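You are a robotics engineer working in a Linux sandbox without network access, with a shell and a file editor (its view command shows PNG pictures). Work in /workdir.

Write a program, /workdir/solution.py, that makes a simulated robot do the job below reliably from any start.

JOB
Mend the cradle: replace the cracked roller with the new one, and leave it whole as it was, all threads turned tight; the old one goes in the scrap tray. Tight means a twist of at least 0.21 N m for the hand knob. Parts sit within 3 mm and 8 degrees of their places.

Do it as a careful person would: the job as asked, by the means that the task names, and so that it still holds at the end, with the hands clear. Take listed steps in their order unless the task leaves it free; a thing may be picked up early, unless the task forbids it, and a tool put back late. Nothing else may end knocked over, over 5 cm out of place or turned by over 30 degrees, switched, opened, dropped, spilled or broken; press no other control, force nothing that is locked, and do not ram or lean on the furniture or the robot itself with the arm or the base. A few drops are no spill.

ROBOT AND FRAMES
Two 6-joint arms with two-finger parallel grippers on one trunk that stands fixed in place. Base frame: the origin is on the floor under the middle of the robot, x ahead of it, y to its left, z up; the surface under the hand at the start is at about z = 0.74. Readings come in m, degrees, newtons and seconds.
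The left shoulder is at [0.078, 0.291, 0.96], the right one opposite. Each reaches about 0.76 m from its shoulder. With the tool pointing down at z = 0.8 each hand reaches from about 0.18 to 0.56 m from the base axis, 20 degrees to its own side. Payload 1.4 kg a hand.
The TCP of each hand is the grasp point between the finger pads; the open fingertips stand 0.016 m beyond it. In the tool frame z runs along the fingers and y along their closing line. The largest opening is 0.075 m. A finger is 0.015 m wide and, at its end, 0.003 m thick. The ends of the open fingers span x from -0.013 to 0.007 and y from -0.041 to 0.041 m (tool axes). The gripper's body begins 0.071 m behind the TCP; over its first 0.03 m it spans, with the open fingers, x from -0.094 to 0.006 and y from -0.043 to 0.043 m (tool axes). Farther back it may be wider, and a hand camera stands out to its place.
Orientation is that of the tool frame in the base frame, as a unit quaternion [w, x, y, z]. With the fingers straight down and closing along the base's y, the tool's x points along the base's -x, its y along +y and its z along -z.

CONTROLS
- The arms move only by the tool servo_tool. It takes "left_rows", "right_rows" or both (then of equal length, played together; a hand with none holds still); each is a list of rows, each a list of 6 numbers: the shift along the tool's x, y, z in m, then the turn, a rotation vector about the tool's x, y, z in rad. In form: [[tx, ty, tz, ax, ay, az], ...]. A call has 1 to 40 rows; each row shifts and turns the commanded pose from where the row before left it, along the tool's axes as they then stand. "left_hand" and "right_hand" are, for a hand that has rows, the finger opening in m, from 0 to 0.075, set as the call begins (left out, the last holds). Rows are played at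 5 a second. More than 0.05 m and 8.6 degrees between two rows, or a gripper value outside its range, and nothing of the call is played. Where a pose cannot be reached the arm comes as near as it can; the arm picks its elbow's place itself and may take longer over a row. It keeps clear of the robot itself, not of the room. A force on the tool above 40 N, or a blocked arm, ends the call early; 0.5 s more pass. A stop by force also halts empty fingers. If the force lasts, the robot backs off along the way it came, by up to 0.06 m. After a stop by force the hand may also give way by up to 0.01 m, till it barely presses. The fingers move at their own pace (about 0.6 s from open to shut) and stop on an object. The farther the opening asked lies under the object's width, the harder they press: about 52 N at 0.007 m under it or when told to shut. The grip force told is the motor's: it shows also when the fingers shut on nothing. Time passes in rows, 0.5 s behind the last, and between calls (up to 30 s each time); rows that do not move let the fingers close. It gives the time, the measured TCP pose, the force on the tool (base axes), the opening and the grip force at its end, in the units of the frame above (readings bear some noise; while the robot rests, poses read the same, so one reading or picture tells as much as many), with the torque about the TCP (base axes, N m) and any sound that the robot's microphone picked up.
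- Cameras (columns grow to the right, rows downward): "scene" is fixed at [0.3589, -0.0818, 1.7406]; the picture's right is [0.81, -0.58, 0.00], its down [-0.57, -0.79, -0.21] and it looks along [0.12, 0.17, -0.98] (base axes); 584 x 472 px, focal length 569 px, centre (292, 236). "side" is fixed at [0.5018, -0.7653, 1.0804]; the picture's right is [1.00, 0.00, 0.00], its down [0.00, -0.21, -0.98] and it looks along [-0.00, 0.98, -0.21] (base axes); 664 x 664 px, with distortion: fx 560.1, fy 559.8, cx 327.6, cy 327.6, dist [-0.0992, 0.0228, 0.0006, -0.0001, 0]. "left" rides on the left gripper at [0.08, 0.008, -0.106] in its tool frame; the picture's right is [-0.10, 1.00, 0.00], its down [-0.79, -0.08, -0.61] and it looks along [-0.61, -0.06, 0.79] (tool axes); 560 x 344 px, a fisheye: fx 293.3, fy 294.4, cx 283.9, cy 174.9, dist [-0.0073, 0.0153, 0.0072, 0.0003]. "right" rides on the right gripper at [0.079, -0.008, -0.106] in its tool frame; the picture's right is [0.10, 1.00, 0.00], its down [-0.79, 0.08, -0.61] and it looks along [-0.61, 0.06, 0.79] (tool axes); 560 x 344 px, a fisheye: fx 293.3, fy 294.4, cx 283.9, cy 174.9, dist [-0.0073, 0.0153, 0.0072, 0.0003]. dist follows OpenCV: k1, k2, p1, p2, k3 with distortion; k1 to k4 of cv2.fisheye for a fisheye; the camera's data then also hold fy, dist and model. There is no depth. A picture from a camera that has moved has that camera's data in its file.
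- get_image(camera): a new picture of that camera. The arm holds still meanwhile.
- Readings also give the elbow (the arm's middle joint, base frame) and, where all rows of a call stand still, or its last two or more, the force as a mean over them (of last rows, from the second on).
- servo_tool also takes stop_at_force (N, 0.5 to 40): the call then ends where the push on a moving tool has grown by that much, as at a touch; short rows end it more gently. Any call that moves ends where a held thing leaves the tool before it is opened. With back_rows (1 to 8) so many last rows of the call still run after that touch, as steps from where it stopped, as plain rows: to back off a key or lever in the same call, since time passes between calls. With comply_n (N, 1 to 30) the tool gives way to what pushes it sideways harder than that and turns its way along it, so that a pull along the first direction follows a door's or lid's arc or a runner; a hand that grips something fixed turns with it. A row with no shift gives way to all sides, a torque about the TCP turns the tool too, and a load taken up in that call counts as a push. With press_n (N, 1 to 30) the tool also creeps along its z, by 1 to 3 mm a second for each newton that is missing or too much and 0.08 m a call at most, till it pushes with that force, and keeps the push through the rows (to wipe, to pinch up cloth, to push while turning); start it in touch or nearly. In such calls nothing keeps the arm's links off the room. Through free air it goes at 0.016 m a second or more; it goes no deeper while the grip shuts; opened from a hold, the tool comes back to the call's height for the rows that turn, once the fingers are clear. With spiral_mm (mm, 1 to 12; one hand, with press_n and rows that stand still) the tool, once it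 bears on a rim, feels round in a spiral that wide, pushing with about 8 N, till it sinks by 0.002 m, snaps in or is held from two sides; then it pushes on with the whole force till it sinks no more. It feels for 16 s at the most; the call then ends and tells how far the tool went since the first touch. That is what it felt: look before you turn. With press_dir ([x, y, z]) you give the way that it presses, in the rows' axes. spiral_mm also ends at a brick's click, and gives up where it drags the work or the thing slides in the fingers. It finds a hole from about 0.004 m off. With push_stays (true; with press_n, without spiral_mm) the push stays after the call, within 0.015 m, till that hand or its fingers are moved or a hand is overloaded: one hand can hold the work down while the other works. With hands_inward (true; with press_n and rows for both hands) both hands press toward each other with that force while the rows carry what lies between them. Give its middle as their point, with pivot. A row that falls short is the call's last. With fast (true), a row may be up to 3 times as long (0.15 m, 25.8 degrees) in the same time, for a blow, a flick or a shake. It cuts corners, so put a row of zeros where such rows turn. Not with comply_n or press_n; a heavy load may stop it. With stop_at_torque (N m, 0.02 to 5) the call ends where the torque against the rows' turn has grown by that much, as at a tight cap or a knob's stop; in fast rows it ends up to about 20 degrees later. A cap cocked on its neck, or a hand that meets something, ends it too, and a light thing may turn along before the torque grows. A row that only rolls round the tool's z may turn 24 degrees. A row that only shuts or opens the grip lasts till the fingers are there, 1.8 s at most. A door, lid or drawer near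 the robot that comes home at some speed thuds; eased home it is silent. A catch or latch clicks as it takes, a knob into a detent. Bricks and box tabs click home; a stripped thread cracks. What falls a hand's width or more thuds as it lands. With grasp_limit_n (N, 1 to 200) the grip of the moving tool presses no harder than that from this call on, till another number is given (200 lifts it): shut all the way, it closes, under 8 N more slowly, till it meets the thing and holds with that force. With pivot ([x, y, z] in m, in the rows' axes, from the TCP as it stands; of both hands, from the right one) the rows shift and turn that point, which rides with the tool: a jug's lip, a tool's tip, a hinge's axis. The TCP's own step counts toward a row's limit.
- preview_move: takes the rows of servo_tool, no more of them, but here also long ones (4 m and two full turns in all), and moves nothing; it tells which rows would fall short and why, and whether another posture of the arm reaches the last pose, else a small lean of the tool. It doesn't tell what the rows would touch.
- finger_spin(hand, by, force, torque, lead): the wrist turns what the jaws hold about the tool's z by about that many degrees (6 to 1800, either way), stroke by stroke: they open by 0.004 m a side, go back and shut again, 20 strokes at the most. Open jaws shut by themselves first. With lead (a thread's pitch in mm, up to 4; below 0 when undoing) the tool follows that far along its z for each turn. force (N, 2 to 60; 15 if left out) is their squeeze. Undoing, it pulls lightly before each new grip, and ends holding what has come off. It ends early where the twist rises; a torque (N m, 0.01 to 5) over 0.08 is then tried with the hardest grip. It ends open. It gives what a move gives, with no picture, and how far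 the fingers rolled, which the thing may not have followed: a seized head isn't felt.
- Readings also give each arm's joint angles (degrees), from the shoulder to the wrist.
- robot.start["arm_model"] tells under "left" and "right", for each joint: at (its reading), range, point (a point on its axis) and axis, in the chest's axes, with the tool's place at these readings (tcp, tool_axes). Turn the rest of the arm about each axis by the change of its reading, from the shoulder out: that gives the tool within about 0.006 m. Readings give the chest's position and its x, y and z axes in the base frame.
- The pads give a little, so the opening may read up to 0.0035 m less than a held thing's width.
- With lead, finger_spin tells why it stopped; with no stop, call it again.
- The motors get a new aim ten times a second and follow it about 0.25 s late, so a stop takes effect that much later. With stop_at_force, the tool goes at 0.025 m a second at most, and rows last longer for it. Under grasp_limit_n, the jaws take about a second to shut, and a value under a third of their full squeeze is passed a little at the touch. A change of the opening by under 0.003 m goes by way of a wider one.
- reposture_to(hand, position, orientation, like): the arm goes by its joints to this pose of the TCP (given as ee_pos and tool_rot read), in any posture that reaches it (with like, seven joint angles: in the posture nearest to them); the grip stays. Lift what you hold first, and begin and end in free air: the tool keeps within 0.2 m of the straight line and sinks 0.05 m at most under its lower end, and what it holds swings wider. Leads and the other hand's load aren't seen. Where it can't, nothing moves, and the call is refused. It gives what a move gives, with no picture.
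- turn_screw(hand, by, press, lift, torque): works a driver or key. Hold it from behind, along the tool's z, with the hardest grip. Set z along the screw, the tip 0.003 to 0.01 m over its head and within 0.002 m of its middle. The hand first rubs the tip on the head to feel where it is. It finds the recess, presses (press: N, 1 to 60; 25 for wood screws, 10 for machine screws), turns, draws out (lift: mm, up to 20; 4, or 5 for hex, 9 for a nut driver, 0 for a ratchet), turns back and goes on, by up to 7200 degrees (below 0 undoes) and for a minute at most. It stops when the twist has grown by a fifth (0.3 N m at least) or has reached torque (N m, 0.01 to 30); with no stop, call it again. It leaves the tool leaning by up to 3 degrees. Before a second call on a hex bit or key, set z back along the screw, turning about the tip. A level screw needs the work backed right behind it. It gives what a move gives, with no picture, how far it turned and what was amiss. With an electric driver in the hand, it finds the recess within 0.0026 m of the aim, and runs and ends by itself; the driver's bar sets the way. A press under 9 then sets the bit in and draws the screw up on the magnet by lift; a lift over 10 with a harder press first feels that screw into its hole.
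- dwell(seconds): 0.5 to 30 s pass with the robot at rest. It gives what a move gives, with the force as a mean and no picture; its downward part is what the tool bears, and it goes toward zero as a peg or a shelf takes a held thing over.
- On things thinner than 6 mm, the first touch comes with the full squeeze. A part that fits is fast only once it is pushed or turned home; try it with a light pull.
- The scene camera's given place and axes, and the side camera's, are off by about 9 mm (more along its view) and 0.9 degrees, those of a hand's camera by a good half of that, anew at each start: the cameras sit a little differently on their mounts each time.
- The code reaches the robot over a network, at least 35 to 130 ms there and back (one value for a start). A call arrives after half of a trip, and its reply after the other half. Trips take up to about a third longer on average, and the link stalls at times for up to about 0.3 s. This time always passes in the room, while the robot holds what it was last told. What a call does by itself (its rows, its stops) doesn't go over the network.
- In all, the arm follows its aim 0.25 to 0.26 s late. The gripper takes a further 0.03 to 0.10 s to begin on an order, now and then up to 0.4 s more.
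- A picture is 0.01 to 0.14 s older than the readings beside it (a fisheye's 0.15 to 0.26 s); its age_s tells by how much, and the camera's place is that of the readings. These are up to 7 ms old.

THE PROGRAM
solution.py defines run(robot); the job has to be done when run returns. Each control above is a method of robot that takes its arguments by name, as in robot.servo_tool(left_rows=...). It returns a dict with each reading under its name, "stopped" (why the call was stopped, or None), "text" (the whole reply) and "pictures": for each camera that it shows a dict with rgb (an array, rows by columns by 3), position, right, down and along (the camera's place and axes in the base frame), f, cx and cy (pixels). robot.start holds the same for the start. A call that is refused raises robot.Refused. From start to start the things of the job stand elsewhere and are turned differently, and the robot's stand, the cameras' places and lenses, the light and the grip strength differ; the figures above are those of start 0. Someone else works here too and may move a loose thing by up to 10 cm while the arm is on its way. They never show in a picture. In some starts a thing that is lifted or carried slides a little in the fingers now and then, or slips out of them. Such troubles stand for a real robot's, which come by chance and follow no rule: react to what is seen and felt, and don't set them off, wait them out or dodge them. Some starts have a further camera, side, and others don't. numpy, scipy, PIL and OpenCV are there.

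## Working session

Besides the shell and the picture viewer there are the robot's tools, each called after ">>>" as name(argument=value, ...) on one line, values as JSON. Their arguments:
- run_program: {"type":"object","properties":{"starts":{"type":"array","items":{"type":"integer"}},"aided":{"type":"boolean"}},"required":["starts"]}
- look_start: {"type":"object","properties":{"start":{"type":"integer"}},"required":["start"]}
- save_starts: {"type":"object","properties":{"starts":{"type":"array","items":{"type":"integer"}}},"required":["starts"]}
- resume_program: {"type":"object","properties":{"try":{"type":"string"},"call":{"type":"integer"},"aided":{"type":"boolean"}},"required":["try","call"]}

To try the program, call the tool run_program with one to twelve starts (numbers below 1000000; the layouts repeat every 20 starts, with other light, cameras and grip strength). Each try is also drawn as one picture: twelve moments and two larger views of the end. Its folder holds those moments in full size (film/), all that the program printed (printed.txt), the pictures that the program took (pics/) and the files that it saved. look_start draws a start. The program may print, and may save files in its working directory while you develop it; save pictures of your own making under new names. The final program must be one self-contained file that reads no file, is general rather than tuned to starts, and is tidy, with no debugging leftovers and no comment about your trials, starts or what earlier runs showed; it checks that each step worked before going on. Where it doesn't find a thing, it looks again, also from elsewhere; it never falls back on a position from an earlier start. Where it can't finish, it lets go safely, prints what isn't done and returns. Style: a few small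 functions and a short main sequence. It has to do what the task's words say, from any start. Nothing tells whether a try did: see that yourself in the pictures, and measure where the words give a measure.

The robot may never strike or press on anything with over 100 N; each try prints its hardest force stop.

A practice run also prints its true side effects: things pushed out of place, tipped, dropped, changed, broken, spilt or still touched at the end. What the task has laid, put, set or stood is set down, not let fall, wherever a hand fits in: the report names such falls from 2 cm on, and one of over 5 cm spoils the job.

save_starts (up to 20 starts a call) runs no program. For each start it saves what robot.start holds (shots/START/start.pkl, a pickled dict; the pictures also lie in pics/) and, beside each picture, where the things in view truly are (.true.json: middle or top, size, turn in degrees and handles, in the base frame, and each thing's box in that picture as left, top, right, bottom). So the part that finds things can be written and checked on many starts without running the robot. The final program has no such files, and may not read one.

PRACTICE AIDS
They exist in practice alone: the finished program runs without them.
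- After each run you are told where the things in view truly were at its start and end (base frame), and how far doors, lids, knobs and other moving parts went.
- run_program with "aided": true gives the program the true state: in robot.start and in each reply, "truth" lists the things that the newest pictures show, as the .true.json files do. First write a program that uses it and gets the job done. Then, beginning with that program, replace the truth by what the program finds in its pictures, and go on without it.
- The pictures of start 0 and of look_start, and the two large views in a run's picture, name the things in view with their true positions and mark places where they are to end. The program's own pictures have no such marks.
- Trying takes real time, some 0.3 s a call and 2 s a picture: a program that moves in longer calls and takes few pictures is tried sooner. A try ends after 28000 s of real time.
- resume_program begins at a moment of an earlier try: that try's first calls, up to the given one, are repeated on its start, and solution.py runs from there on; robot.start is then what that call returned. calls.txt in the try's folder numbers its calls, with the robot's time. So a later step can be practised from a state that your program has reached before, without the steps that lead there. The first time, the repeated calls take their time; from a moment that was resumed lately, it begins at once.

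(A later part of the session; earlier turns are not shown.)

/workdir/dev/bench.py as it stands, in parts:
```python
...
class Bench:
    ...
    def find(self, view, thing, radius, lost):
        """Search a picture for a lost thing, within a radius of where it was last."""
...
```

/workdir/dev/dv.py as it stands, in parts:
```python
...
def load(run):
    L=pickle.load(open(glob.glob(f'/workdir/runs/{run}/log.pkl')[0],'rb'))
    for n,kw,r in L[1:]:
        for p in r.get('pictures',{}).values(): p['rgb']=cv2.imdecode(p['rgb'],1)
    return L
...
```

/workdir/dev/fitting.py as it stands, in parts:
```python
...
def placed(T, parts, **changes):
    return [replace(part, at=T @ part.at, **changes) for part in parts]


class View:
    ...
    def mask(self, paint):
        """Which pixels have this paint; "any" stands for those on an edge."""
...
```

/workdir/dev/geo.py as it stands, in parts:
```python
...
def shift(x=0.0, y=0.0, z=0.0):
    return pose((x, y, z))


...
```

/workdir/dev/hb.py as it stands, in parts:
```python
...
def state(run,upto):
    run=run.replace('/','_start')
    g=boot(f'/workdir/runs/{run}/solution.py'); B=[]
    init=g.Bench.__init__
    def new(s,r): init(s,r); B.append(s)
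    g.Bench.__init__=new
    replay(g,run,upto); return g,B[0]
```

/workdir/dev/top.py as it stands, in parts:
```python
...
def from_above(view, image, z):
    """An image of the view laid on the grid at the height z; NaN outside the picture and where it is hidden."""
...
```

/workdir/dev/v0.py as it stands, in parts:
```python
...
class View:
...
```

```bash
cd /workdir/dev && cat shapes.py fitting.py plans.py rec.py
```

```text
# ------------------------------------------------------------------ shapes
# A shape has a bounding box, tells which points it holds, and gives its outline as seen from an eye:
# points on it, with the outward direction square to the line of sight.

def rectangle(x, y):
    return np.array([[x, -y], [x, y], [-x, y], [-x, -y]])


def circle(radius, count=24):
    angle = np.arange(count) * 2 * np.pi / count
    return np.c_[np.cos(angle), np.sin(angle)] * np.reshape(radius, (-1, 1))


def along_edges(corners, spacing):
    """Evenly spread points on a polyline, and its direction at each."""
    points, tangents = [], []
    for a, b in zip(corners[:-1], corners[1:]):
        count = int(np.ceil(np.linalg.norm(b - a) / spacing))
        points.append(a + np.outer((np.arange(count) + 0.5) / count, b - a))
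        tangents.append(np.tile(unit(b - a), (count, 1)))
    return np.vstack(points), np.vstack(tangents)


def outward(points, tangents, away, eye):
    normal = unit(np.cross(tangents, points - eye))
    return normal * np.sign((normal * away).sum(1, keepdims=True))


class Prism:
    """An upright prism. Its rim runs anticlockwise, that of a hole in it clockwise."""

    def __init__(self, rims, low, high, spacing=0.003, top_only=False):
        flat = np.vstack(rims)
        self.box = np.array([[*flat.min(0), low], [*flat.max(0), high]])
        self.mask = np.zeros(np.ptp(flat, axis=0).__mul__(2000).astype(int)[::-1] + 2, np.uint8)
        cv2.fillPoly(self.mask, [np.round((rim - flat.min(0)) * 2000).astype(np.int32) for rim in rims], 1)
        edges = [along_edges(np.pad(np.vstack([rim, rim[:1]]), ((0, 0), (0, 1))), spacing) for rim in rims]
        self.points, self.tangents = (np.vstack(x) for x in zip(*edges))
        self.top_only = top_only

    def holds(self, points):
        i = np.round((points[..., :2] - self.box[0, :2]) * 2000).astype(int)
        return self.mask[i[..., 1].clip(0, self.mask.shape[0] - 1), i[..., 0].clip(0, self.mask.shape[1] - 1)] > 0

    def outline(self, eye):
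        side = np.cross(self.tangents, UP)
        facing = ((eye - self.points) * side).sum(1) > 0
        found = []
        for z, cap in ((self.box[1, 2], 1), (self.box[0, 2], -1)):
            on_rim = facing != (cap * (eye[2] - z) > 0)
            if self.top_only:
                on_rim = np.full(len(side), cap > 0)
            points = self.points[on_rim] + z * UP
            away = side[on_rim] + (0 if self.top_only else cap * UP)
            found.append((points, outward(points, self.tangents[on_rim], away, eye)))
        return tuple(np.vstack(x) for x in zip(*found))


class Spool:
    """A roller's waisted body, about the y axis."""
    half, end, waist = 0.0578, 0.0235, 0.0137
    box = np.array([[-end, -half, -end], [end, half, end]])

    def radius(self, y):
        u = (y / self.half) ** 2
        return self.waist + (self.end - self.waist) * u + u * (1 - u) * (0.0076 + 0.0026 * u)

    def slope(self, y):
        return (self.radius(y + 1e-5) - self.radius(y - 1e-5)) / 2e-5

    def holds(self, points):
        return np.hypot(points[..., 0], points[..., 2]) < self.radius(points[..., 1])

    def outline(self, eye):
        y = np.tile(np.linspace(-0.96, 0.96, 30) * self.half, 2)
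        graze = (self.radius(y) + self.slope(y) * (eye[1] - y)) / np.hypot(eye[0], eye[2])
        angle = np.arctan2(eye[2], eye[0]) + np.repeat([1, -1], 30) * np.arccos(graze.clip(-1, 1))
        flank = np.c_[self.radius(y) * np.cos(angle), y, self.radius(y) * np.sin(angle)]
        found = [(flank[abs(graze) < 1], unit(np.c_[np.cos(angle), -self.slope(y), np.sin(angle)])[abs(graze) < 1])]
        spokes = np.insert(circle(1, 40), 1, 0, axis=1)
        for cap in (-1, 1):
            rim = spokes * self.end + [0, cap * self.half, 0]
            side = spokes - [0, self.slope(cap * self.half), 0]
            on_rim = (((eye - rim) * side).sum(1) > 0) != (cap * eye[1] > self.half)
            normals = outward(rim, np.cross(spokes, [0, 1, 0]), side + [0, 2 * cap, 0], eye)
            found.append((rim[on_rim], normals[on_rim]))
        return tuple(np.vstack(x) for x in zip(*found))


class Finger:
    """The finger on the tool's +y (side 1) or -y side (-1); its pad lies in the plane y = 0."""
    EDGE = np.array([[-38.2, 0, -30], [-22.7, 0, -5], [-6.2, 0, 16], [5.5, 0, 16], [5.5, 2.75, 16],
                     [8.2, 5.96, -14.3], [9.3, 15.3, -40]]) / 1000

    def __init__(self, side):
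        self.side = side
        self.box = np.sort([[-0.09, -0.002 * side, -0.07], [0.011, 0.034 * side, 0.018]], axis=0)

    def holds(self, points):
        x, y, z = np.moveaxis(points, -1, 0)
        return (x > 0.72 * z - 0.022) & (y * self.side < np.interp(z, [-0.06, -0.014, 0.016], [0.028, 0.008, 0.005]))

    def outline(self, eye):
        points, tangents = along_edges(self.EDGE * [1, self.side, 1], 0.0025)
        return points, unit(np.cross(tangents, points - eye)) * self.side


def hides(shape, points, eye):
    """Which of the points the shape hides from the eye."""
    ray = eye - points
    ray = np.where(abs(ray) < 1e-9, 1e-9, ray)
    walls = (shape.box[:, None] - points) / ray
    enter, leave = walls.min(0).max(1).clip(0, None), walls.max(0).min(1).clip(None, 1)
    hidden = enter < leave
    steps = enter[hidden, None] + np.outer((leave - enter)[hidden], np.linspace(0.02, 0.98, 24))
    hidden[hidden] = shape.holds(points[hidden, None] + steps[..., None] * ray[hidden, None]).any(1)
    return hidden


# ------------------------------------------------------------------ pictures and outline fitting

@dataclass
class Part:
    """A shape at its place in a model. paint names the channel in which it stands out (None: it only hides
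    others); play is how far it may lie from that place (m, m, m, degrees, degrees, degrees). A part that is
    not solid hides nothing."""
    shape: object
    at: np.ndarray
    paint: str = None
    play: tuple = (0, 0, 0, 0, 0, 0)
    solid: bool = True


def placed(T, parts, **changes):
    return [replace(part, at=T @ part.at, **changes) for part in parts]


class View:
    """A picture: its lens, the camera's pose, white-balanced channels and the parts that stand in the way."""

    def __init__(self, picture):
        self.pose, self.hiding = shift(*picture["position"]), []
        self.pose[:3, :3] = Rotation.from_matrix(np.c_[picture["right"], picture["down"], picture["along"]]).as_matrix()
        self.focal = np.array([picture["f"], picture.get("fy", picture["f"])])
        self.centre = np.array([picture["cx"], picture["cy"]])
        self.fisheye = np.r_[picture["dist"][::-1], 1] if picture.get("model") == "fisheye" else None
        self.rgb = cv2.GaussianBlur(picture["rgb"].astype(np.float32), (0, 0), 0.8)
        value = self.rgb.max(2)
        pale = (value >= np.percentile(value, 55)) & (np.ptp(self.rgb, axis=2) < 0.25 * value)
        self.rgb /= np.median(self.rgb[pale], axis=0) if pale.sum() > 1000 else np.percentile(value, 80)
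        r, g, b = np.moveaxis(self.rgb, -1, 0)
        self.channels = {"dark": -self.rgb.max(2), "light": self.rgb.min(2), "any": self.rgb.mean(2),
                         "green": 2 * g - r - b, "brown": 2 * np.minimum(r - g, g - b), "red": 2 * r - g - b}

    def mask(self, paint):
        """Which pixels have this paint; "any" stands for those on an edge."""
        r, g, b = np.moveaxis(self.rgb / (self.rgb.max(2, keepdims=True) + 0.05), -1, 0)
        if paint == "any":
            slopes = np.gradient(np.log(cv2.GaussianBlur(self.rgb, (0, 0), 0.8) + 0.1), axis=(0, 1))
            return np.hypot(*slopes).max(2) > 0.016
        reddish = g - b < 0.35 * (r - g)
        return {"green": g - np.maximum(r, b) > 0.15, "red": (r - g > 0.18) & reddish,
                "brown": (r - b > 0.17) & (r - g > 0.09) & ~reddish, "dark": self.rgb.max(2) < 0.5}[paint]

    def pixels(self, points):
        """Pixel of each point of the camera's frame."""
        off = np.linalg.norm(points[..., :2], axis=-1, keepdims=True) + 1e-12
        angle = np.arctan2(off, points[..., 2:]).clip(0, 1.45)
        spread = np.tan(angle) if self.fisheye is None else angle * np.polyval(self.fisheye, angle ** 2)
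        return points[..., :2] / off * spread * self.focal + self.centre

    def sample(self, image, points):
        """The image's values at a 2D array of points of the camera's frame; NaN outside the picture."""
        uv = self.pixels(points).astype(np.float32)
        return cv2.remap(image, uv, None, cv2.INTER_LINEAR, borderValue=(np.nan,) * 4)

    def edges(self, paint, points, normals, reach):
        """How many pixels outward of each outline point an edge lies, and how much it counts (0 to 1)."""
        steps = np.arange(-reach - 1.5, reach + 1.6, 0.5)
        pixel = np.linalg.norm(points, axis=1) / self.focal[0]
        profile = self.sample(self.channels[paint], points[:, None] + normals[:, None] * np.outer(pixel, steps)[..., None])
        drop = np.nan_to_num(profile[:, :-2] - profile[:, 2:])
        drop = 3 * abs(drop) if paint == "any" else drop
        best = np.argmax((drop * np.exp(-0.5 * (steps[1:-1] / reach) ** 2))[:, 1:-1], axis=1) + 1
        a, b, c = (drop[np.arange(len(points)), best + i] for i in (-1, 0, 1))
        fine = np.clip(0.5 * (a - c) / np.minimum(a - 2 * b + c, -1e-6), -1, 1)
        return steps[best + 1] + 0.5 * fine, np.clip((b - 0.015) / 0.06, 0, 1)


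def visible_outline(view, part, others):
    """The outline points of a part (camera frame) that are in the picture and hidden by nothing."""
    points, normals = part.shape.outline(inverse(part.at)[:3, 3])
    points, normals = apply(part.at, points), normals @ part.at[:3, :3].T
    uv = view.pixels(points)
    seen = (uv > 4).all(1) & (uv < np.array(view.rgb.shape[1::-1]) - 5).all(1)
    points, normals = points[seen], normals[seen]
    seen = np.ones(len(points), bool)
    for other in others:
        back = inverse(other.at)
        for side in () if not other.solid else (1,) if other is part else (1, -1):
            probe = points + side * 0.0012 * normals - 0.003 * unit(points)
            seen &= ~hides(other.shape, apply(back, probe), back[:3, 3])
    return points[seen], normals[seen]


def coarse_turn(view, parts, hiding, span):
    """The turn of the camera, up to span pixels, that best lays the parts' outlines on their colours."""
    grid = np.mgrid[-span:span + 1:3, -span:span + 1:3].reshape(2, -1).T
    score = -0.002 * np.linalg.norm(grid, axis=1)
    for part in parts:
        if part.paint not in (None, "any"):
            points, normals = visible_outline(view, part, parts + hiding)
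            across = normals * np.linalg.norm(points, axis=1, keepdims=True) * 3 / view.focal[0]
            if len(points):
                inner, outer = (cv2.remap(view.channels[part.paint], (view.pixels(points + s * across) + grid[:, None])
                                          .astype(np.float32), None, cv2.INTER_LINEAR, borderValue=np.nan) for s in (-1, 1))
                score += np.nan_to_num(inner - outer).clip(-0.25, 0.25).sum(1)
    du, dv = grid[np.argmax(score)] / view.focal
    return pose(turn=(-dv, du, 0))


def twist_rows(T, points, normals):
    """How the outline moves outward for a small shift and turn along the axes of T."""
    return np.c_[normals @ T[:3, :3], np.cross(points - T[:3, 3], normals) @ T[:3, :3]]


def as_radians(play):
    return np.r_[play[:3], np.radians(play[3:])]


@dataclass
class Fit:
    pose: np.ndarray    # of the model
    parts: list         # with their places in the model as found
    match: list         # for each part, the share of its visible outline that lies on an edge
    seen: list          # for each part, the number of visible outline points

    def share(self):
        return np.dot(self.match, self.seen) / max(sum(self.seen), 40)


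def fit(view, expected, parts, doubt, span=0, reaches=(10, 7, 5, 3, 2, 2)):
    """Lay a model's outline on the picture's edges, about as far as doubt from its expected pose."""
    start, hiding = inverse(view.pose) @ expected, placed(inverse(view.pose), view.hiding)
    scale = np.concatenate([as_radians(doubt)] + [as_radians(part.play) for part in parts])
    x = np.zeros(len(scale))
    if span:
        moved = inverse(start) @ coarse_turn(view, placed(start, parts), hiding, span) @ start
        x[:6] = np.r_[moved[:3, 3], rotvec(moved)] / np.where(scale[:6] > 0, scale[:6], np.inf)

    def posed():
        twists = (x * scale).reshape(-1, 2, 3)
        return start @ pose(*twists[0]), [replace(p, at=p.at @ pose(*t)) for p, t in zip(parts, twists[1:])]

    for reach in reaches:
        T, now = posed()
        in_camera = placed(T, now)
        rows, gaps, weights, match, seen = [np.zeros((0, len(x)))], [[]], [[]], [0.0] * len(parts), [0] * len(parts)
        for i, part in enumerate(in_camera):
            points, normals = visible_outline(view, part, in_camera + hiding) if part.paint else ((), ())
            if len(points):
                gap, weight = view.edges(part.paint, points, normals, reach)
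                row = np.zeros((len(points), len(x)))
                row[:, :6] = twist_rows(T, points, normals)
                row[:, 6 * i + 6:6 * i + 12] = twist_rows(part.at, points, normals)
                rows.append(row * scale * view.focal[0] / np.linalg.norm(points, axis=1, keepdims=True))
                gaps.append(gap)
                weights.append(weight)
                match[i], seen[i] = np.mean((abs(gap) < 1.3) & (weight > 0.15)), len(points)
        rows, gaps, weights = np.vstack(rows), np.concatenate(gaps), np.concatenate(weights)
        step = np.zeros(len(x))
        for width in (reach, reach / 2, reach / 3, reach / 4):
            w = weights / (1 + ((gaps - rows @ step) / width) ** 2) ** 2 / (0.5 * reach) ** 2
            step = np.linalg.solve(rows.T * w @ rows + np.eye(len(x)), rows.T * w @ gaps - x)
        x += step
    T, now = posed()
    return Fit(view.pose @ T, now, match, seen)


# ------------------------------------------------------------------ planning

def strain(bench, arm, tools, opening):
    """How awkward each tool pose is; infinite where it is out of reach or the hand would hit something."""
    cost = np.full(tools.shape[:-2], np.inf)
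    tilt = np.degrees(np.arccos(np.clip(-tools[..., 2, 2], -1, 1)))
    near = (tilt < 66) & (np.linalg.norm(tools[..., :3, 3] - 0.17 * tools[..., :3, 2] - arm.true.points[0], axis=-1) < 0.62)
    if near.any():
        q, ok = arm.true.solve(tools[near])
        near[near], hull = ok, hand_hull(opening)
        points, tips = apply(tools[near], hull), np.linalg.norm(hull, axis=1) < 0.045
        gap = np.minimum(bench.clearance(arm, q[ok], hull[~tips]), points[..., 2].min(-1) - TABLE + 0.012)
        for thing in bench.held(None):
            parts = placed(thing.at, thing.parts)
            gap = np.where(under(parts, tools[near][:, :3, 3]), gap, np.minimum(gap, distance(parts, points[:, tips])))
        q = np.degrees(q[ok])
        margin = np.minimum(q - np.degrees(arm.true.limits[0]), np.degrees(arm.true.limits[1]) - q).min(-1)
        cost[near] = (tilt[near] / 30 + (np.maximum(0, 58 - q[:, 2]) / 16) ** 2 + (np.maximum(0, 12 - margin) / 6) ** 2
                      + (np.maximum(0, 0.02 - gap) / 0.01) ** 2 + np.where(gap < 0.003, np.inf, 0))
    return cost


def pick_costs(bench, thing, place, hands):
    """The strain of each of a thing's grasps at a place, for each of the hands."""
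    return np.array([strain(bench, arm, place @ thing.grasps, thing.opening) + thing.awkward for arm in hands])


def put_costs(bench, thing, goals, hands):
    """The least strain with which each of a thing's grasps, in each of the hands, brings it to one of the goals."""
    alike = len(ROLLS) if thing.parts[0].shape is SPOOL else 1
    grasps = thing.turns[::2] @ thing.grasps[:len(thing.grasps) // alike, None]
    return np.tile([np.min([strain(bench, arm, goal @ grasps, thing.opening).min(1) for goal in goals], axis=0)
                    for arm in hands], alike)


def free_places(bench, thing):
    """Poses in which a thing would lie on the bare table with room around it, nearest to the cradle first."""
    blocked = ~bench.bare | bench.kept & (thing is not bench.frame) | grown(under(bench.solids(but=[thing])), 0.01)
    for part in bench.leaflet:
        blocked |= grown(under([replace(part, at=upright(part.at, 0))]), 0.01)
    room = ndimage.distance_transform_edt(~blocked) * CELL
    centres = GRID[::5, ::5][room[::5, ::5] > thing.parts[0].shape.box[1, :2].min()] + (TABLE + thing.height) * UP
    centres = centres[np.argsort(np.linalg.norm(centres - bench.cradle.at[:3, 3], axis=1))[:500]]
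    headings = {LOBES: [0], SPOOL: range(0, 180, 30), PLATE: range(0, 360, 15)}[thing.parts[0].shape]
    places = np.array([shift(*centre) for centre in centres]).reshape(-1, 1, 4, 4) @ [yawed(h) for h in headings]
    gaps = room[cells(apply(places, corners(thing.parts)))].min(-1)
    places, gaps = places[gaps > 0.004], gaps[gaps > 0.004]
    costs = (np.maximum(0, 0.035 - gaps) / 0.018) ** 2 + np.linalg.norm(places[:, :3, 3] - thing.pose[:3, 3], axis=1) / 0.2
    return places, costs


def best_of(costs, what):
    if not np.isfinite(costs).any():
        raise Trouble(f"no hand can {what}")
    say("   plan", what, "%.1f" % costs.min())  #D
    return np.unravel_index(np.argmin(costs), costs.shape)


def plan_aside(bench, thing):
    """The hand and grasp that best take a thing to a free place, and that place."""
    picks, (places, costs) = pick_costs(bench, thing, thing.pose, bench.hands), free_places(bench, thing)
    ways = np.full((*picks.shape, len(places)), np.inf)
    for hand, grasp in zip(*np.unravel_index(np.argsort(picks, axis=None)[:48], picks.shape)):
        worth = picks[hand, grasp] + costs < ways.min(initial=np.inf)
        ways[hand, grasp, worth] = picks[hand, grasp] + costs[worth] + strain(
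            bench, bench.hands[hand], places[worth] @ thing.grasps[grasp], thing.opening)
    hand, grasp, place = best_of(ways, f"put the {thing.name} aside")
    return bench.hands[hand], thing.grasps[grasp], places[place]


@dataclass
class Strokes:
    """How a hand turns a knob: tilted so, between two headings."""
    arm: Arm
    tilt: float
    low: float
    high: float

    @property
    def step(self):
        """Degrees a row: the more the hand is tilted, the farther the arm has to swing."""
        return np.interp(self.tilt, [0, 25, 45], [17, 8, 6])


def plan_strokes(bench, knob):
    axis, headings, tilts = shift(*bench.seat(knob)[:3, 3]), np.arange(-180, 181, 5), range(0, 46, 5)
    tools = axis @ knob_grasps(headings, tilts).reshape(len(tilts), -1, 4, 4)
    costs, spans = np.array([strain(bench, arm, tools, knob.opening) for arm in bench.hands]), {180: 0, 120: 1, 60: 3.5}
    worst = [ndimage.maximum_filter1d(costs, span // 5 + 1, mode="constant", cval=np.inf) + extra for span, extra in spans.items()]
    span, hand, tilt, middle = best_of(np.array(worst), "turn the hand knob")
    half = list(spans)[span] / 2
    say("   strokes", bench.hands[hand].side, tilts[tilt], headings[middle] - half, headings[middle] + half)  #D
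    return Strokes(bench.hands[hand], tilts[tilt], headings[middle] - half, headings[middle] + half)


import pickle, glob, os
np.set_printoptions(precision=2, suppress=True, linewidth=200)
REPLAY = None
class Rec:
    def __init__(s, robot):
        s.robot = robot; s.start = robot.start; s.Refused = robot.Refused; s.notes = []; s.truth = {}; s.t = 0; s.n = 0; s.old = []
        if REPLAY:
            s.old = pickle.load(open(f"/workdir/runs/{REPLAY[0]}/log.pkl", "rb"))[:REPLAY[1] + 1]; s.start = s.old[0][2]
        s.log = [("start", {}, s.start)]
        s.take(s.start)
    def take(s, r):
        s.t = r.get("time_s", s.t)
        if "truth" in r: s.truth = r["truth"]
        if "left_ee_pos" in r: s.last = r
    def __getattr__(s, name):
        def call(**kw):
            s.n += 1
            if s.n < len(s.old):
                n0, kw0, r2 = s.old[s.n]; assert n0 == name, f"replay differs at {s.n}: {n0} {name}"
                s.log.append(s.old[s.n]); r = dict(r2)
                if r.get("pictures"): r["pictures"] = {c: {**p, "rgb": cv2.imdecode(p["rgb"], 1)} for c, p in r["pictures"].items()}
                s.take(r); return r
            r = getattr(s.robot, name)(**kw); s.take(r)
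            r2 = dict(r)
            if r.get("pictures"):
                r2["pictures"] = {c: {**p, "rgb": cv2.imencode(".png", p["rgb"], [cv2.IMWRITE_PNG_COMPRESSION, 1])[1]} for c, p in r["pictures"].items()}
            s.log.append((name, kw, r2))
            if r.get("stopped"): s.say("STOP", r["stopped"])
            return r
        return call
    def say(s, *a):
        s.notes.append(f"[{s.n} {s.t:.0f}s] " + " ".join(str(x) for x in a))
    def dump(s):
        pickle.dump(s.log, open("log.pkl", "wb")); pickle.dump(FITS, open("fits.pkl", "wb")); open("notes.txt", "w").write("\n".join(s.notes) + "\n")
def things(R, name): return [t for t in R.truth if t["name"] == name]
def err(A, B): return np.r_[(A[:3, 3] - B[:3, 3]) * 1000, np.degrees(rotvec(A @ inverse(B)))]
def true_of(bench, thing, T=None):
    names = {"cradle": "roller cradle", "new roller": "roller"}
    c = things(REC, names.get(thing.name, thing.name))
    if not c: return None
    T = thing.pose if T is None else T
    return min(c, key=lambda t: np.linalg.norm(np.array(t["centre"]) - T[:3, 3]))
def versus(bench, thing, T=None):
    T = thing.pose if T is None else T
    t = true_of(bench, thing, T)
    if t is None: return ""
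    return "| truth-me %s yaw %.0f foot %.3f tilt %s" % (((np.array(t["centre"][:2]) - T[:2, 3]) * 1000).round(), (t["yaw"] - heading(T[:, 1]) + 180) % 180 - 90, t["foot_top_z"][0], t["tilt"])
def in_cradle(bench, thing):
    t, c = true_of(bench, thing), true_of(bench, bench.cradle)
    if t is None or c is None: return ""
    yaw = c["yaw"] + 180 * round((heading(bench.cradle.at[:, 0]) - c["yaw"]) / 180)
    p = apply(inverse(shift(*c["centre"][:2], TABLE) @ yawed(yaw) @ bench.seats[thing]), t["centre"]) - [0, 0, {"hand knob": .008, "keeper frame": .015}.get(thing.name, 0)]
    return "%s yaw %.0f tilt %s" % ((p * 1000).round(1), (t["yaw"] - c["yaw"] + 90) % 180 - 90, t["tilt"])
FITS = []
def shot(view, found):
    parts = placed(inverse(view.pose) @ found.pose, found.parts); hiding = placed(inverse(view.pose), view.hiding)
    uv = [view.pixels(visible_outline(view, p, parts + list(hiding))[0]) for p in parts if p.paint]
    FITS.append((REC.n, np.vstack(uv).astype(np.float32)))
def run(robot):
    global say, REC
    R = REC = Rec(robot); say = R.say
    try: job(R)
    except Exception:
        import traceback; R.say(traceback.format_exc()); print(traceback.format_exc().split("\n")[-2][-120:])
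    R.dump()
```

```bash
cd /workdir/runs && ls -la */log.pkl | awk '{print $5/1e6, $9}' | tail -40; df -h /workdir | tail -1; cd ../dev; cat hb.py ed.py nn.sh; grep -n "find scrap\|find cracked\|TROUBLE\|STEP look" ../runs/021_start5/notes.txt | tail -30 | cut -c1-170
```

```text
20.4137 016_start14/log.pkl
20.8031 016_start17/log.pkl
14.48 016_start2/log.pkl
26.9879 016_start3/log.pkl
18.7753 016_start7/log.pkl
25.3833 016_start8/log.pkl
14.3724 016_start9/log.pkl
3.67362 017_start14/log.pkl
3.68859 017_start7/log.pkl
11.9361 019_start1/log.pkl
16.9991 019_start12/log.pkl
10.6201 019_start13/log.pkl
31.6164 019_start17/log.pkl
12.7517 019_start2/log.pkl
32.8272 019_start3/log.pkl
19.9756 019_start8/log.pkl
11.7413 019_start9/log.pkl
29.4725 020_start0/log.pkl
7.43116 020_start10/log.pkl
15.2842 020_start11/log.pkl
21.3491 020_start13/log.pkl
14.8073 020_start15/log.pkl
23.4158 020_start2/log.pkl
38.1561 020_start3/log.pkl
22.1303 020_start4/log.pkl
8.54628 020_start5/log.pkl
23.8589 020_start6/log.pkl
20.3486 020_start8/log.pkl
17.4555 020_start9/log.pkl
22.885 021_start10/log.pkl
19.6758 021_start11/log.pkl
26.2699 021_start13/log.pkl
23.9322 021_start15/log.pkl
20.0895 021_start16/log.pkl
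32.5085 021_start18/log.pkl
21.2216 021_start19/log.pkl
25.8749 021_start3/log.pkl
21.6707 021_start6/log.pkl
25.8973 021_start8/log.pkl
25.5094 021_start9/log.pkl
/dev/vda        252G  3.1G   79G   4% /
# bench state of a run at a call, with the run's own code
from hz import *
import numpy as np,os
os.chdir('/tmp')
def state(run,upto):
    run=run.replace('/','_start')
    g=boot(f'/workdir/runs/{run}/solution.py'); B=[]
    init=g.Bench.__init__
    def new(s,r): init(s,r); B.append(s)
    g.Bench.__init__=new
    replay(g,run,upto); return g,B[0]
def sub(f,a,b,n=1):
    s=open(f).read(); assert s.count(a)>=1,(f,a); open(f,'w').write(s.replace(a,b) if n==0 else s.replace(a,b,n))
def cut(f,a,b,new):
    s=open(f).read(); i=s.index(a); j=s.index(b,i+1) if b else len(s); open(f,'w').write(s[:i]+new+s[j:])
#!/bin/bash
# nn.sh run/start from to [pattern to drop]
awk -F'[][ ]' -v a=$2 -v b=$3 '($2>=a && $2<=b)' /workdir/runs/${1/\//_start}/notes.txt | grep -v -E "${4:-land|sink|travel| cal |stroke |STOP|arrived|risen}" | sed -e 's/ [0-9]*s\] */] /' -e 's/  */ /g' | cut -c1-${5:-150}
733:[1263 2465s]    find scrap tray 0.4 0.00
736:[1267 2477s]    find scrap tray 0.4 0.00
738:[1271 2484s]    find scrap tray 0.4 0.00
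740:[1274 2489s]    find scrap tray 0.4 0.00
742:[1277 2494s]    find scrap tray 0.4 0.00
744:[1280 2500s]    find scrap tray 0.4 0.00
746:[1283 2505s]    find scrap tray 0.4 0.00
747:[1283 2505s] TROUBLE the scrap tray is nowhere to be seen
748:[1283 2505s] STEP look_over
751:[1286 2513s]    find scrap tray 0.03 0.50 z 0 | truth-me [ 3. 14.] yaw 52 foot 0.740 tilt 0
752:[1286 2513s]    find cracked roller 0.03 1.68 z 24 | truth-me [ 14. -18.] yaw -2 foot 0.739 tilt 11
753:[1286 2513s]    find scrap tray 0.4 0.72 z 0 | truth-me [-14.  31.] yaw 90 foot 0.740 tilt 0
755:[1289 2522s]    find scrap tray 0.4 0.73 z 0 | truth-me [-16.  37.] yaw 89 foot 0.740 tilt 0
757:[1292 2528s]    find scrap tray 0.4 0.00
759:[1296 2534s]    find scrap tray 0.4 0.00
761:[1300 2543s]    find scrap tray 0.4 0.00
763:[1303 2550s]    find scrap tray 0.4 0.00
765:[1306 2558s]    find scrap tray 0.4 0.00
768:[1310 2571s]    find scrap tray 0.4 0.69 z 0 | truth-me [-18.   8.] yaw -3 foot 0.740 tilt 0
771:[1314 2587s]    find scrap tray 0.4 0.00
774:[1318 2603s]    find scrap tray 0.4 0.46 z 0 | truth-me [29. 41.] yaw 88 foot 0.740 tilt 0
777:[1322 2616s]    find scrap tray 0.4 0.00
779:[1325 2622s]    find scrap tray 0.4 0.00
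782:[1330 2636s]    find scrap tray 0.4 0.00
784:[1333 2641s]    find scrap tray 0.4 0.00
786:[1336 2646s]    find scrap tray 0.4 0.00
788:[1339 2652s]    find scrap tray 0.4 0.00
790:[1342 2657s]    find scrap tray 0.4 0.00
792:[1345 2663s]    find scrap tray 0.4 0.00
793:[1345 2663s] TROUBLE the scrap tray is nowhere to be seen
```

```bash
cd /workdir/dev; grep -n "find \|TROUBLE\|STEP look\|look scrap\|laid cracked" ../runs/021_start5/notes.txt | grep -v "0.4 0.00" | head -24 | cut -c1-150; cat hz.py; cat ovs.py; ls ../runs/021_start5
```

```text
4:[3 14s]    find cradle 0.03 1.73 z 0 | truth-me [  9. -13.] yaw -0 foot 0.740 tilt 0
5:[3 14s]    find scrap tray 0.03 1.43 z 0 | truth-me [ 13. -15.] yaw -1 foot 0.740 tilt 0
6:[3 14s]    find new roller 0.03 1.79 z 24 | truth-me [  3. -12.] yaw -1 foot 0.737 tilt 5
211:[459 882s]    look scrap tray 1.00 95 [ 0.21 -0.06 -1.65  0.09  0.   -0.36]
214:[467 894s]    laid cracked roller dz 1.8 | truth-me [ 15. -12.] yaw -1 foot 0.739 tilt 11
564:[1030 1870s] STEP look_over
566:[1032 1877s]    find cradle 0.03 1.69 z 0 | truth-me [  9. -13.] yaw -0 foot 0.740 tilt 0
567:[1032 1877s]    find scrap tray 0.03 0.49 z 0 | truth-me [ 3. 15.] yaw 52 foot 0.740 tilt 0
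568:[1032 1877s]    find cracked roller 0.03 1.68 z 24 | truth-me [ 14. -19.] yaw -2 foot 0.739 tilt 11
569:[1032 1877s]    find scrap tray 0.4 0.72 z 0 | truth-me [-13.  31.] yaw 89 foot 0.740 tilt 0
571:[1035 1886s]    find scrap tray 0.4 0.73 z 0 | truth-me [-16.  37.] yaw 89 foot 0.740 tilt 0
584:[1057 1936s]    find scrap tray 0.4 0.64 z 0 | truth-me [-19.   9.] yaw -1 foot 0.740 tilt 0
590:[1065 1968s]    find scrap tray 0.4 0.44 z 0 | truth-me [32. 40.] yaw 88 foot 0.740 tilt 0
609:[1093 2028s] TROUBLE the scrap tray is nowhere to be seen
610:[1093 2028s] STEP look_over
612:[1096 2036s]    find cradle 0.03 1.70 z 0 | truth-me [  9. -13.] yaw -0 foot 0.740 tilt 0
613:[1096 2036s]    find scrap tray 0.03 0.49 z 0 | truth-me [ 3. 15.] yaw 52 foot 0.740 tilt 0
614:[1096 2036s]    find cracked roller 0.03 1.67 z 24 | truth-me [ 15. -18.] yaw -2 foot 0.739 tilt 11
615:[1096 2036s]    find scrap tray 0.4 0.73 z 0 | truth-me [-14.  31.] yaw 90 foot 0.740 tilt 0
617:[1099 2045s]    find scrap tray 0.4 0.72 z -0 | truth-me [-16.  37.] yaw 89 foot 0.740 tilt 0
630:[1118 2090s]    find scrap tray 0.4 0.65 z 0 | truth-me [-12.   6.] yaw -1 foot 0.740 tilt 0
636:[1127 2124s]    find scrap tray 0.4 0.46 z 0 | truth-me [29. 41.] yaw 89 foot 0.740 tilt 0
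655:[1156 2186s] TROUBLE the scrap tray is nowhere to be seen
656:[1156 2186s] STEP look_over
# harness: source of a build, replayed on a run's log
import pickle,sys,types
class Stop(BaseException): pass
def boot(src='/workdir/solution.py'):
    g=types.ModuleType('sol'); sys.modules['sol']=g; exec(open(src).read(),g.__dict__); return g
def replay(g,run,upto=10**6):
    class Rb:
        start=None; Refused=KeyError
        def __getattr__(s,n):
            def f(**k): raise Stop
            return f
    g.REPLAY=(run,upto); R=g.REC=g.Rec(Rb()); g.say=R.say; g.FITS.clear()
    try: g.job(R)
    except Stop: pass
    except g.Trouble as t: print('trouble',t)
    return R
# python ovs.py scale cols run:call run:call ...
exec(open('/workdir/dev/dv.py').read())
sc=float(sys.argv[1]); ims=[]; C={}
for a in sys.argv[3:]:
    run,n=a.split(':'); n=int(n); run=run.replace('/','_start')
    if run not in C: C={run:(pickle.load(open(f'/workdir/runs/{run}/log.pkl','rb')),pickle.load(open(f'/workdir/runs/{run}/fits.pkl','rb')))}
    L,F=C[run]
    while not L[n][2].get('pictures'): n-=1
    p=list(L[n][2]['pictures'].values())[0]; im=cv2.imdecode(p['rgb'],1)[...,::-1]; k0=344/im.shape[0]; s=sc*k0; im=cv2.resize(im,None,fx=s,fy=s,interpolation=cv2.INTER_CUBIC)
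    for k,(m,uv) in enumerate([f for f in F if f[0]==n]):
        for u in uv: cv2.circle(im,tuple(((u+.5)*s*16-8).astype(int)),12,[(0,0,255),(255,255,0)][k%2],-1,cv2.LINE_AA,4)
    W,H=int(560*sc),int(344*sc); o=np.zeros((H,W,3),np.uint8); o[:min(H,im.shape[0]),:min(W,im.shape[1])]=im[:H,:W]
    ims.append(cv2.putText(o,f'{run[9:]}:{n}',(5,15),0,.6,(0,0,255),2))
grid(ims,int(sys.argv[2]))
calls.txt
film.png
fits.pkl
notes.txt
printed.txt
solution.py
```

```bash
cd /workdir/dev; cat dry.py | head -60; cat fake.py; ls /workdir/shots | head -50 | tr '\n' ' '; cat dv.py
```

```text
# planner dry run: real scene picture, kinematic arms, no hand looks
import sys,time,os
exec(open('/workdir/dev/fake.py').read().split("if __name__")[0])
S=pickle.load(open('/workdir/dev/parked.pkl','rb'))
def grid(ims,cols,name='/workdir/v/a.png'):
    while len(ims)%cols: ims.append(ims[0]*0)
    cv2.imwrite(name,np.vstack([np.hstack(ims[i:i+cols]) for i in range(0,len(ims),cols)]))
_sv=Bench.survey
Bench.survey=lambda b:_sv(b) if b.cradle.at is None else None
Bench.look=lambda *a,**k:None
calibrate=lambda b,a:True
check_grip=lambda *a:None
Arm.settle=lambda s,d:s.follow(s.line(shift(z=-.012)@s.pose))
Arm.land=lambda s,T,*a,**k:s.follow(s.line(T))
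Arm.pull=lambda a,h=0:bool(sys._getframe(1).f_code.co_name=='unscrew')
tighten=lambda b,k:None
def insert(b,t,turn,*a):
    hover(b,t,turn); t.holder.land(b.seat(t)@turn@inverse(t.at))
def attempt(b,step,*a):
    global B; B=b; say('STEP',step.__name__); step(b,*a)
    for t in b.held(None):
        cv2.polylines(IM(),[np.array(cells(apply(t.at,corners(t.parts[:1])[:5]))).T[:,::-1].astype(np.int32)],True,(0,0,255),1)
    return True
def IM():
    global im
    if im is None:
        v=View(F.start['pictures']['scene']); im=np.nan_to_num(v.sample(F.start['pictures']['scene']['rgb'].astype(np.float32),apply(inverse(v.pose),GRID+TABLE*UP)))[...,::-1].astype(np.uint8).copy()
        im[B.bare]=im[B.bare]*[1,1,.6]
        for p in B.leaflet: cv2.polylines(im,[np.array(cells(apply(p.at,[[-.24,0,0],[.24,0,0],[.24,.3,0],[-.24,.3,0]]))).T[:,::-1].astype(np.int32)],True,(255,0,0),1)
    return im
os.chdir('/tmp'); ims=[]
for i in map(int,sys.argv[2:]):
    F=Fake(i); im=None
    if i in S: F.start['pictures']['scene']=S[i][0]
    t=time.time(); run(F); N=open('notes.txt').read().split('\n')
    if sys.argv[1]=='v': print('\n'.join(N))
    else: print(i,'%.0fs'%(time.time()-t),' '.join(x.split('] ')[1].strip().replace('plan ','').replace('the ','').replace('strokes','S').replace('hand knob','K').replace('keeper frame','F').replace('to its place','').replace('roller','R')+';' for x in N if any(k in x for k in(' plan ','strokes ','direct')) and '] ' in x))
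    ims.append(cv2.putText(IM()[::-1,::-1][20:260,60:420].copy(),str(i),(3,14),0,.5,(0,0,255),1))
grid(ims,5 if len(ims)>12 else 4)
# kinematic stand-in for syntax checks
import pickle,sys,json,glob,numpy as np
exec(open('/workdir/solution.py').read())
class Fake:
    class Refused(Exception): pass
    def __init__(s,i):
        s.start=pickle.load(open(f'/workdir/shots/{i}/start.pkl','rb')); s.r=dict(s.start); s.ch={k:Chain(s.start,k) for k in('left','right')}
        T={}
        for f in glob.glob(f'/workdir/shots/{i}/pics/*.true.json'):
            d=json.load(open(f)); d=d['things'] if isinstance(d,dict) else d
            for t in d: T[(t['name'],str(t.get('centre')))]=t
        s.r['truth']=s.start['truth']=list(T.values()); s.q={k:c.rest.copy() for k,c in s.ch.items()}; s.T={k:c.tool.copy() for k,c in s.ch.items()}; s.r['stopped']=None; s.r['text']=''
    def servo_tool(s,**kw):
        for k in s.ch:
            rows=kw.get(k+'_rows')
            if rows:
                assert len(rows)<=40
                for r in rows:
                    m=3 if kw.get('fast') else 1
                    assert np.linalg.norm(r[:3])<.05*m and np.linalg.norm(r[3:])<.15*m,r
                    s.T[k]=s.T[k]@pose(r[:3],r[3:]); c,ok=s.ch[k].solve(s.T[k],s.q[k],beyond=.1); assert ok
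                    s.q[k]=np.clip(s.q[k],c-np.radians([.4,2,1,1.5,1,1]),c+np.radians([.5,1.6,1.2,1.2,1.1,1]))
                T=s.ch[k].forward(s.q[k]); x,y,z,w=Rotation.from_matrix(T[:3,:3]).as_quat()
                s.r={**s.r,k+'_ee_pos':T[:3,3].tolist(),k+'_tool_rot':[w,x,y,z],k+'_joint angles':np.degrees(np.insert(s.q[k],2,0)).tolist(),'time_s':s.r['time_s']+.2*len(rows)+.6,'pictures':{}}
        return s.r
    def dwell(s,**k): return s.r
    def get_image(s,camera): return {'pictures':{camera:s.start['pictures'][camera]}}
if __name__=='__main__':
    import os; os.chdir('/tmp'); run(Fake(int(sys.argv[1]))); print(open('notes.txt').read())
0 1 10 11 12 13 14 15 16 17 18 19 2 3 4 5 6 7 8 9 for _f in('head','geo','chain','arm','shapes','fitting','things','top'): exec(open(f'/workdir/dev/{_f}.py').read())
import pickle,glob,time,sys,json
np.set_printoptions(precision=2,suppress=True,linewidth=220)
def qp(r,s):
    q=r[s+'_tool_rot']; T=shift(*r[s+'_ee_pos']); T[:3,:3]=Rotation.from_quat(q[1:]+q[:1]).as_matrix(); return T
def draw(view,rgb,parts,hiding=(),sc=2,im=None,col=(0,0,255)):
    if im is None: im=cv2.resize(rgb[...,::-1],None,fx=sc,fy=sc,interpolation=cv2.INTER_CUBIC)
    for p in parts:
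        if not p.paint: continue
        P,_=visible_outline(view,p,list(parts)+list(hiding))
        for u in view.pixels(P): cv2.circle(im,tuple(((u+.5)*sc*16-8).astype(int)),11,col,-1,cv2.LINE_AA,4)
    return im
def grid(ims,cols,name='/workdir/v/a.png'):
    ims=list(ims); H=max(i.shape[0] for i in ims); W=max(i.shape[1] for i in ims)
    ims=[np.pad(i,((0,H-i.shape[0]),(0,W-i.shape[1]),(0,0))) for i in ims]
    while len(ims)%cols: ims.append(ims[0]*0)
    cv2.imwrite(name,np.vstack([np.hstack(ims[i:i+cols]) for i in range(0,len(ims),cols)]))
def load(run):
    L=pickle.load(open(glob.glob(f'/workdir/runs/{run}/log.pkl')[0],'rb'))
    for n,kw,r in L[1:]:
        for p in r.get('pictures',{}).values(): p['rgb']=cv2.imdecode(p['rgb'],1)
    return L
def shots(L):
    last=L[0][2]
    for i,(t,kw,r) in enumerate(L):
        if 'left_ee_pos' in r: last=r
        if i:
            for c,p in r.get('pictures',{}).items(): yield i,c,p,last,r.get('truth')
def err(A, B): return np.r_[(A[:3, 3] - B[:3, 3]) * 1000, np.degrees(rotvec(A @ inverse(B)))]
def history(L,side):
    """true commanded posture (assuming it starts at the first reading) and readings"""
    ch=Chain(L[0][2],side); C=qp(L[0][2],side); q=ch.rest.copy(); c=q.copy(); out=[]
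    for i,(n,kw,r) in enumerate(L):
        if kw.get(side+'_rows'):
            for row in kw[side+'_rows']:
                C=C@pose(row[:3],row[3:]); c=ch.solve(C,c,beyond=1)[0]
            q=ch.solve(qp(r,side),np.radians(r[side+'_joint angles'])[JOINTS],beyond=1)[0]
            if r['stopped']: C=qp(r,side); c=q
            out.append((i,np.degrees(c),np.degrees(q),np.array(r[side+'_joint angles'])[JOINTS],len(kw[side+'_rows']),r))
    return out
def plot(x,y,cols=None,line=True,W=300,H=170,step=1):
    im=np.full((H,W,3),255,np.uint8); x=np.array(x,float);y=np.array(y,float)
    f=lambda v,a,n:(v-a.min())/max(np.ptp(a),1e-9)*(n-30)+15
    for g in np.arange(np.ceil(y.min()/step),y.max()/step)*step:
        yy=int(H-f(g,y,H)); cv2.line(im,(0,yy),(W,yy),(210,210,210)); cv2.putText(im,'%g'%g,(0,yy),0,.35,(0,0,0))
    P=np.c_[f(x,x,W),H-f(y,y,H)].astype(np.int32)
    if line: cv2.polylines(im,[P],False,(120,120,120),1,cv2.LINE_AA)
    for i,p in enumerate(P): cv2.circle(im,tuple(map(int,p)),2,(0,0,0) if cols is None else cols[i],-1)
    cv2.rectangle(im,(0,0),(W-1,H-1),(0,0,0)); return im
```

```bash
cd /workdir/dev; cat > a1.py <<'E'
from hb import *
import cv2
g,b=state('020/5',6)
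L=pickle.load(open('/workdir/runs/020_start5/log.pkl','rb'))
i=[i for i,(n,kw,r) in enumerate(L) if n=='get_image' and kw['camera']=='scene'][0]
p=dict(L[i][2]['pictures']['scene']); p['rgb']=cv2.imdecode(p['rgb'],1)
v=g.View(p); v.hiding=b.leaflet+g.placed(g.shift(x=.008),[b.trunk])
print(b.tray.at[:3,3],[x.at[:3,3] for x in b.leaflet])
lost=[b.tray,b.old]
g.say=print
b.find(v,b.tray,.03,lost)
m=g.from_above(v,v.mask('red'),.763)
im=np.nan_to_num(m,nan=.5)*255
cv2.imwrite('/workdir/v/a.png',np.hstack([cv2.resize(im[::-1,::-1].astype(np.uint8),None,fx=1.8,fy=1.8)[:468,:,None].repeat(3,2),p['rgb'][:468,:,::-1]]))
E
python a1.py
```

```text
[0.27 0.29 0.74] [array([0.64, 0.23, 0.74])]
   find scrap tray 0.03 1.40 z 0 | truth-me [ 13. -15.] yaw -1 foot 0.740 tilt 0
```

View /workdir/v/a.png

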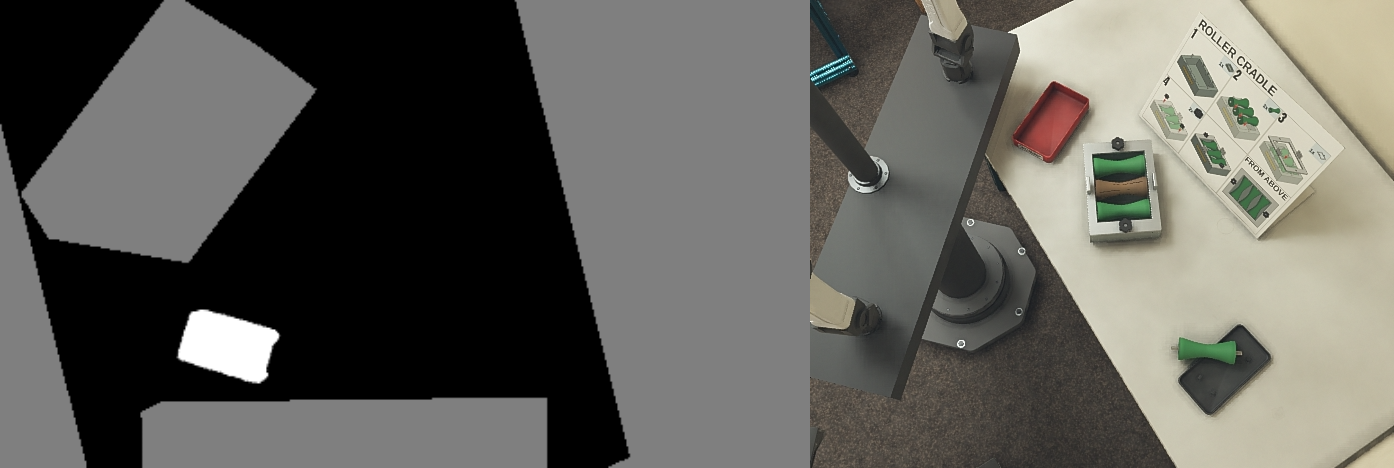

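```bash
cd /workdir/runs; for d in 021_start{3,6,9,10,13,15,16,18,19}; do echo $d $(grep "find scrap" $d/notes.txt | sed -e 's/.*scrap tray//' | cut -c1-11 | tr '\n' ';'); done; diff <(sed -n '/^class Bench/,/def look/p' 021_start5/solution.py) <(sed -n '/^class Bench/,/def look/p' ../solution.py) && echo same; sed -n 205,216p 021_start5/notes.txt | cut -c1-150
```

```text
021_start3 0.03 1.60 ; 0.03 1.59 ; 0.03 1.58 ; 0.03 1.37 ;
021_start6 0.03 1.73 ; 0.03 1.75 ; 0.03 1.56 ;
021_start9 0.03 1.57 ; 0.03 1.37 ;
021_start10 0.03 1.65 ; 0.03 1.43 ;
021_start13 0.03 1.48 ; 0.03 1.28 ;
021_start15 0.03 1.52 ; 0.03 1.29 ;
021_start16 0.03 1.71 ; 0.03 1.52 ;
021_start18 0.03 1.51 ; 0.03 1.30 ; 0.03 1.30 ;
021_start19 0.03 1.80 ; 0.03 1.62 ;
same
[455 873s]    hand cracked roller 0.81 53 [ 0.54  0.24 -1.55 -0.16  1.04  0.4 ]
[455 873s]    lifted | truth-me [ 10. -14.] yaw 0 foot 0.783 tilt 15
[455 873s]    plan put the cracked roller there 0.0
[455 873s]    travel left [865.51   0.    30.  ] [270.03 291.58 830.5 ]
[456 880s]       arrived [-4.77  1.65 -5.37  0.3   1.01  0.17]
[459 882s]    hand cracked roller 0.88 52 [-0.1  -0.04  0.31  0.02 -0.74 -0.04]
[459 882s]    look scrap tray 1.00 95 [ 0.21 -0.06 -1.65  0.09  0.   -0.36]
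[460 885s]       land [-1.94  1.04 -0.35  0.08 -0.1   0.12] q3 145
[464 889s]       sink [6.01 2.81 0.66 0.34]
[467 894s]    laid cracked roller dz 1.8 | truth-me [ 15. -12.] yaw -1 foot 0.739 tilt 11
[471 897s]    look cracked roller 0.73 91 [ 1.63  0.57  1.87  0.2  -0.06  0.02]
[471 897s] STEP put_back
```

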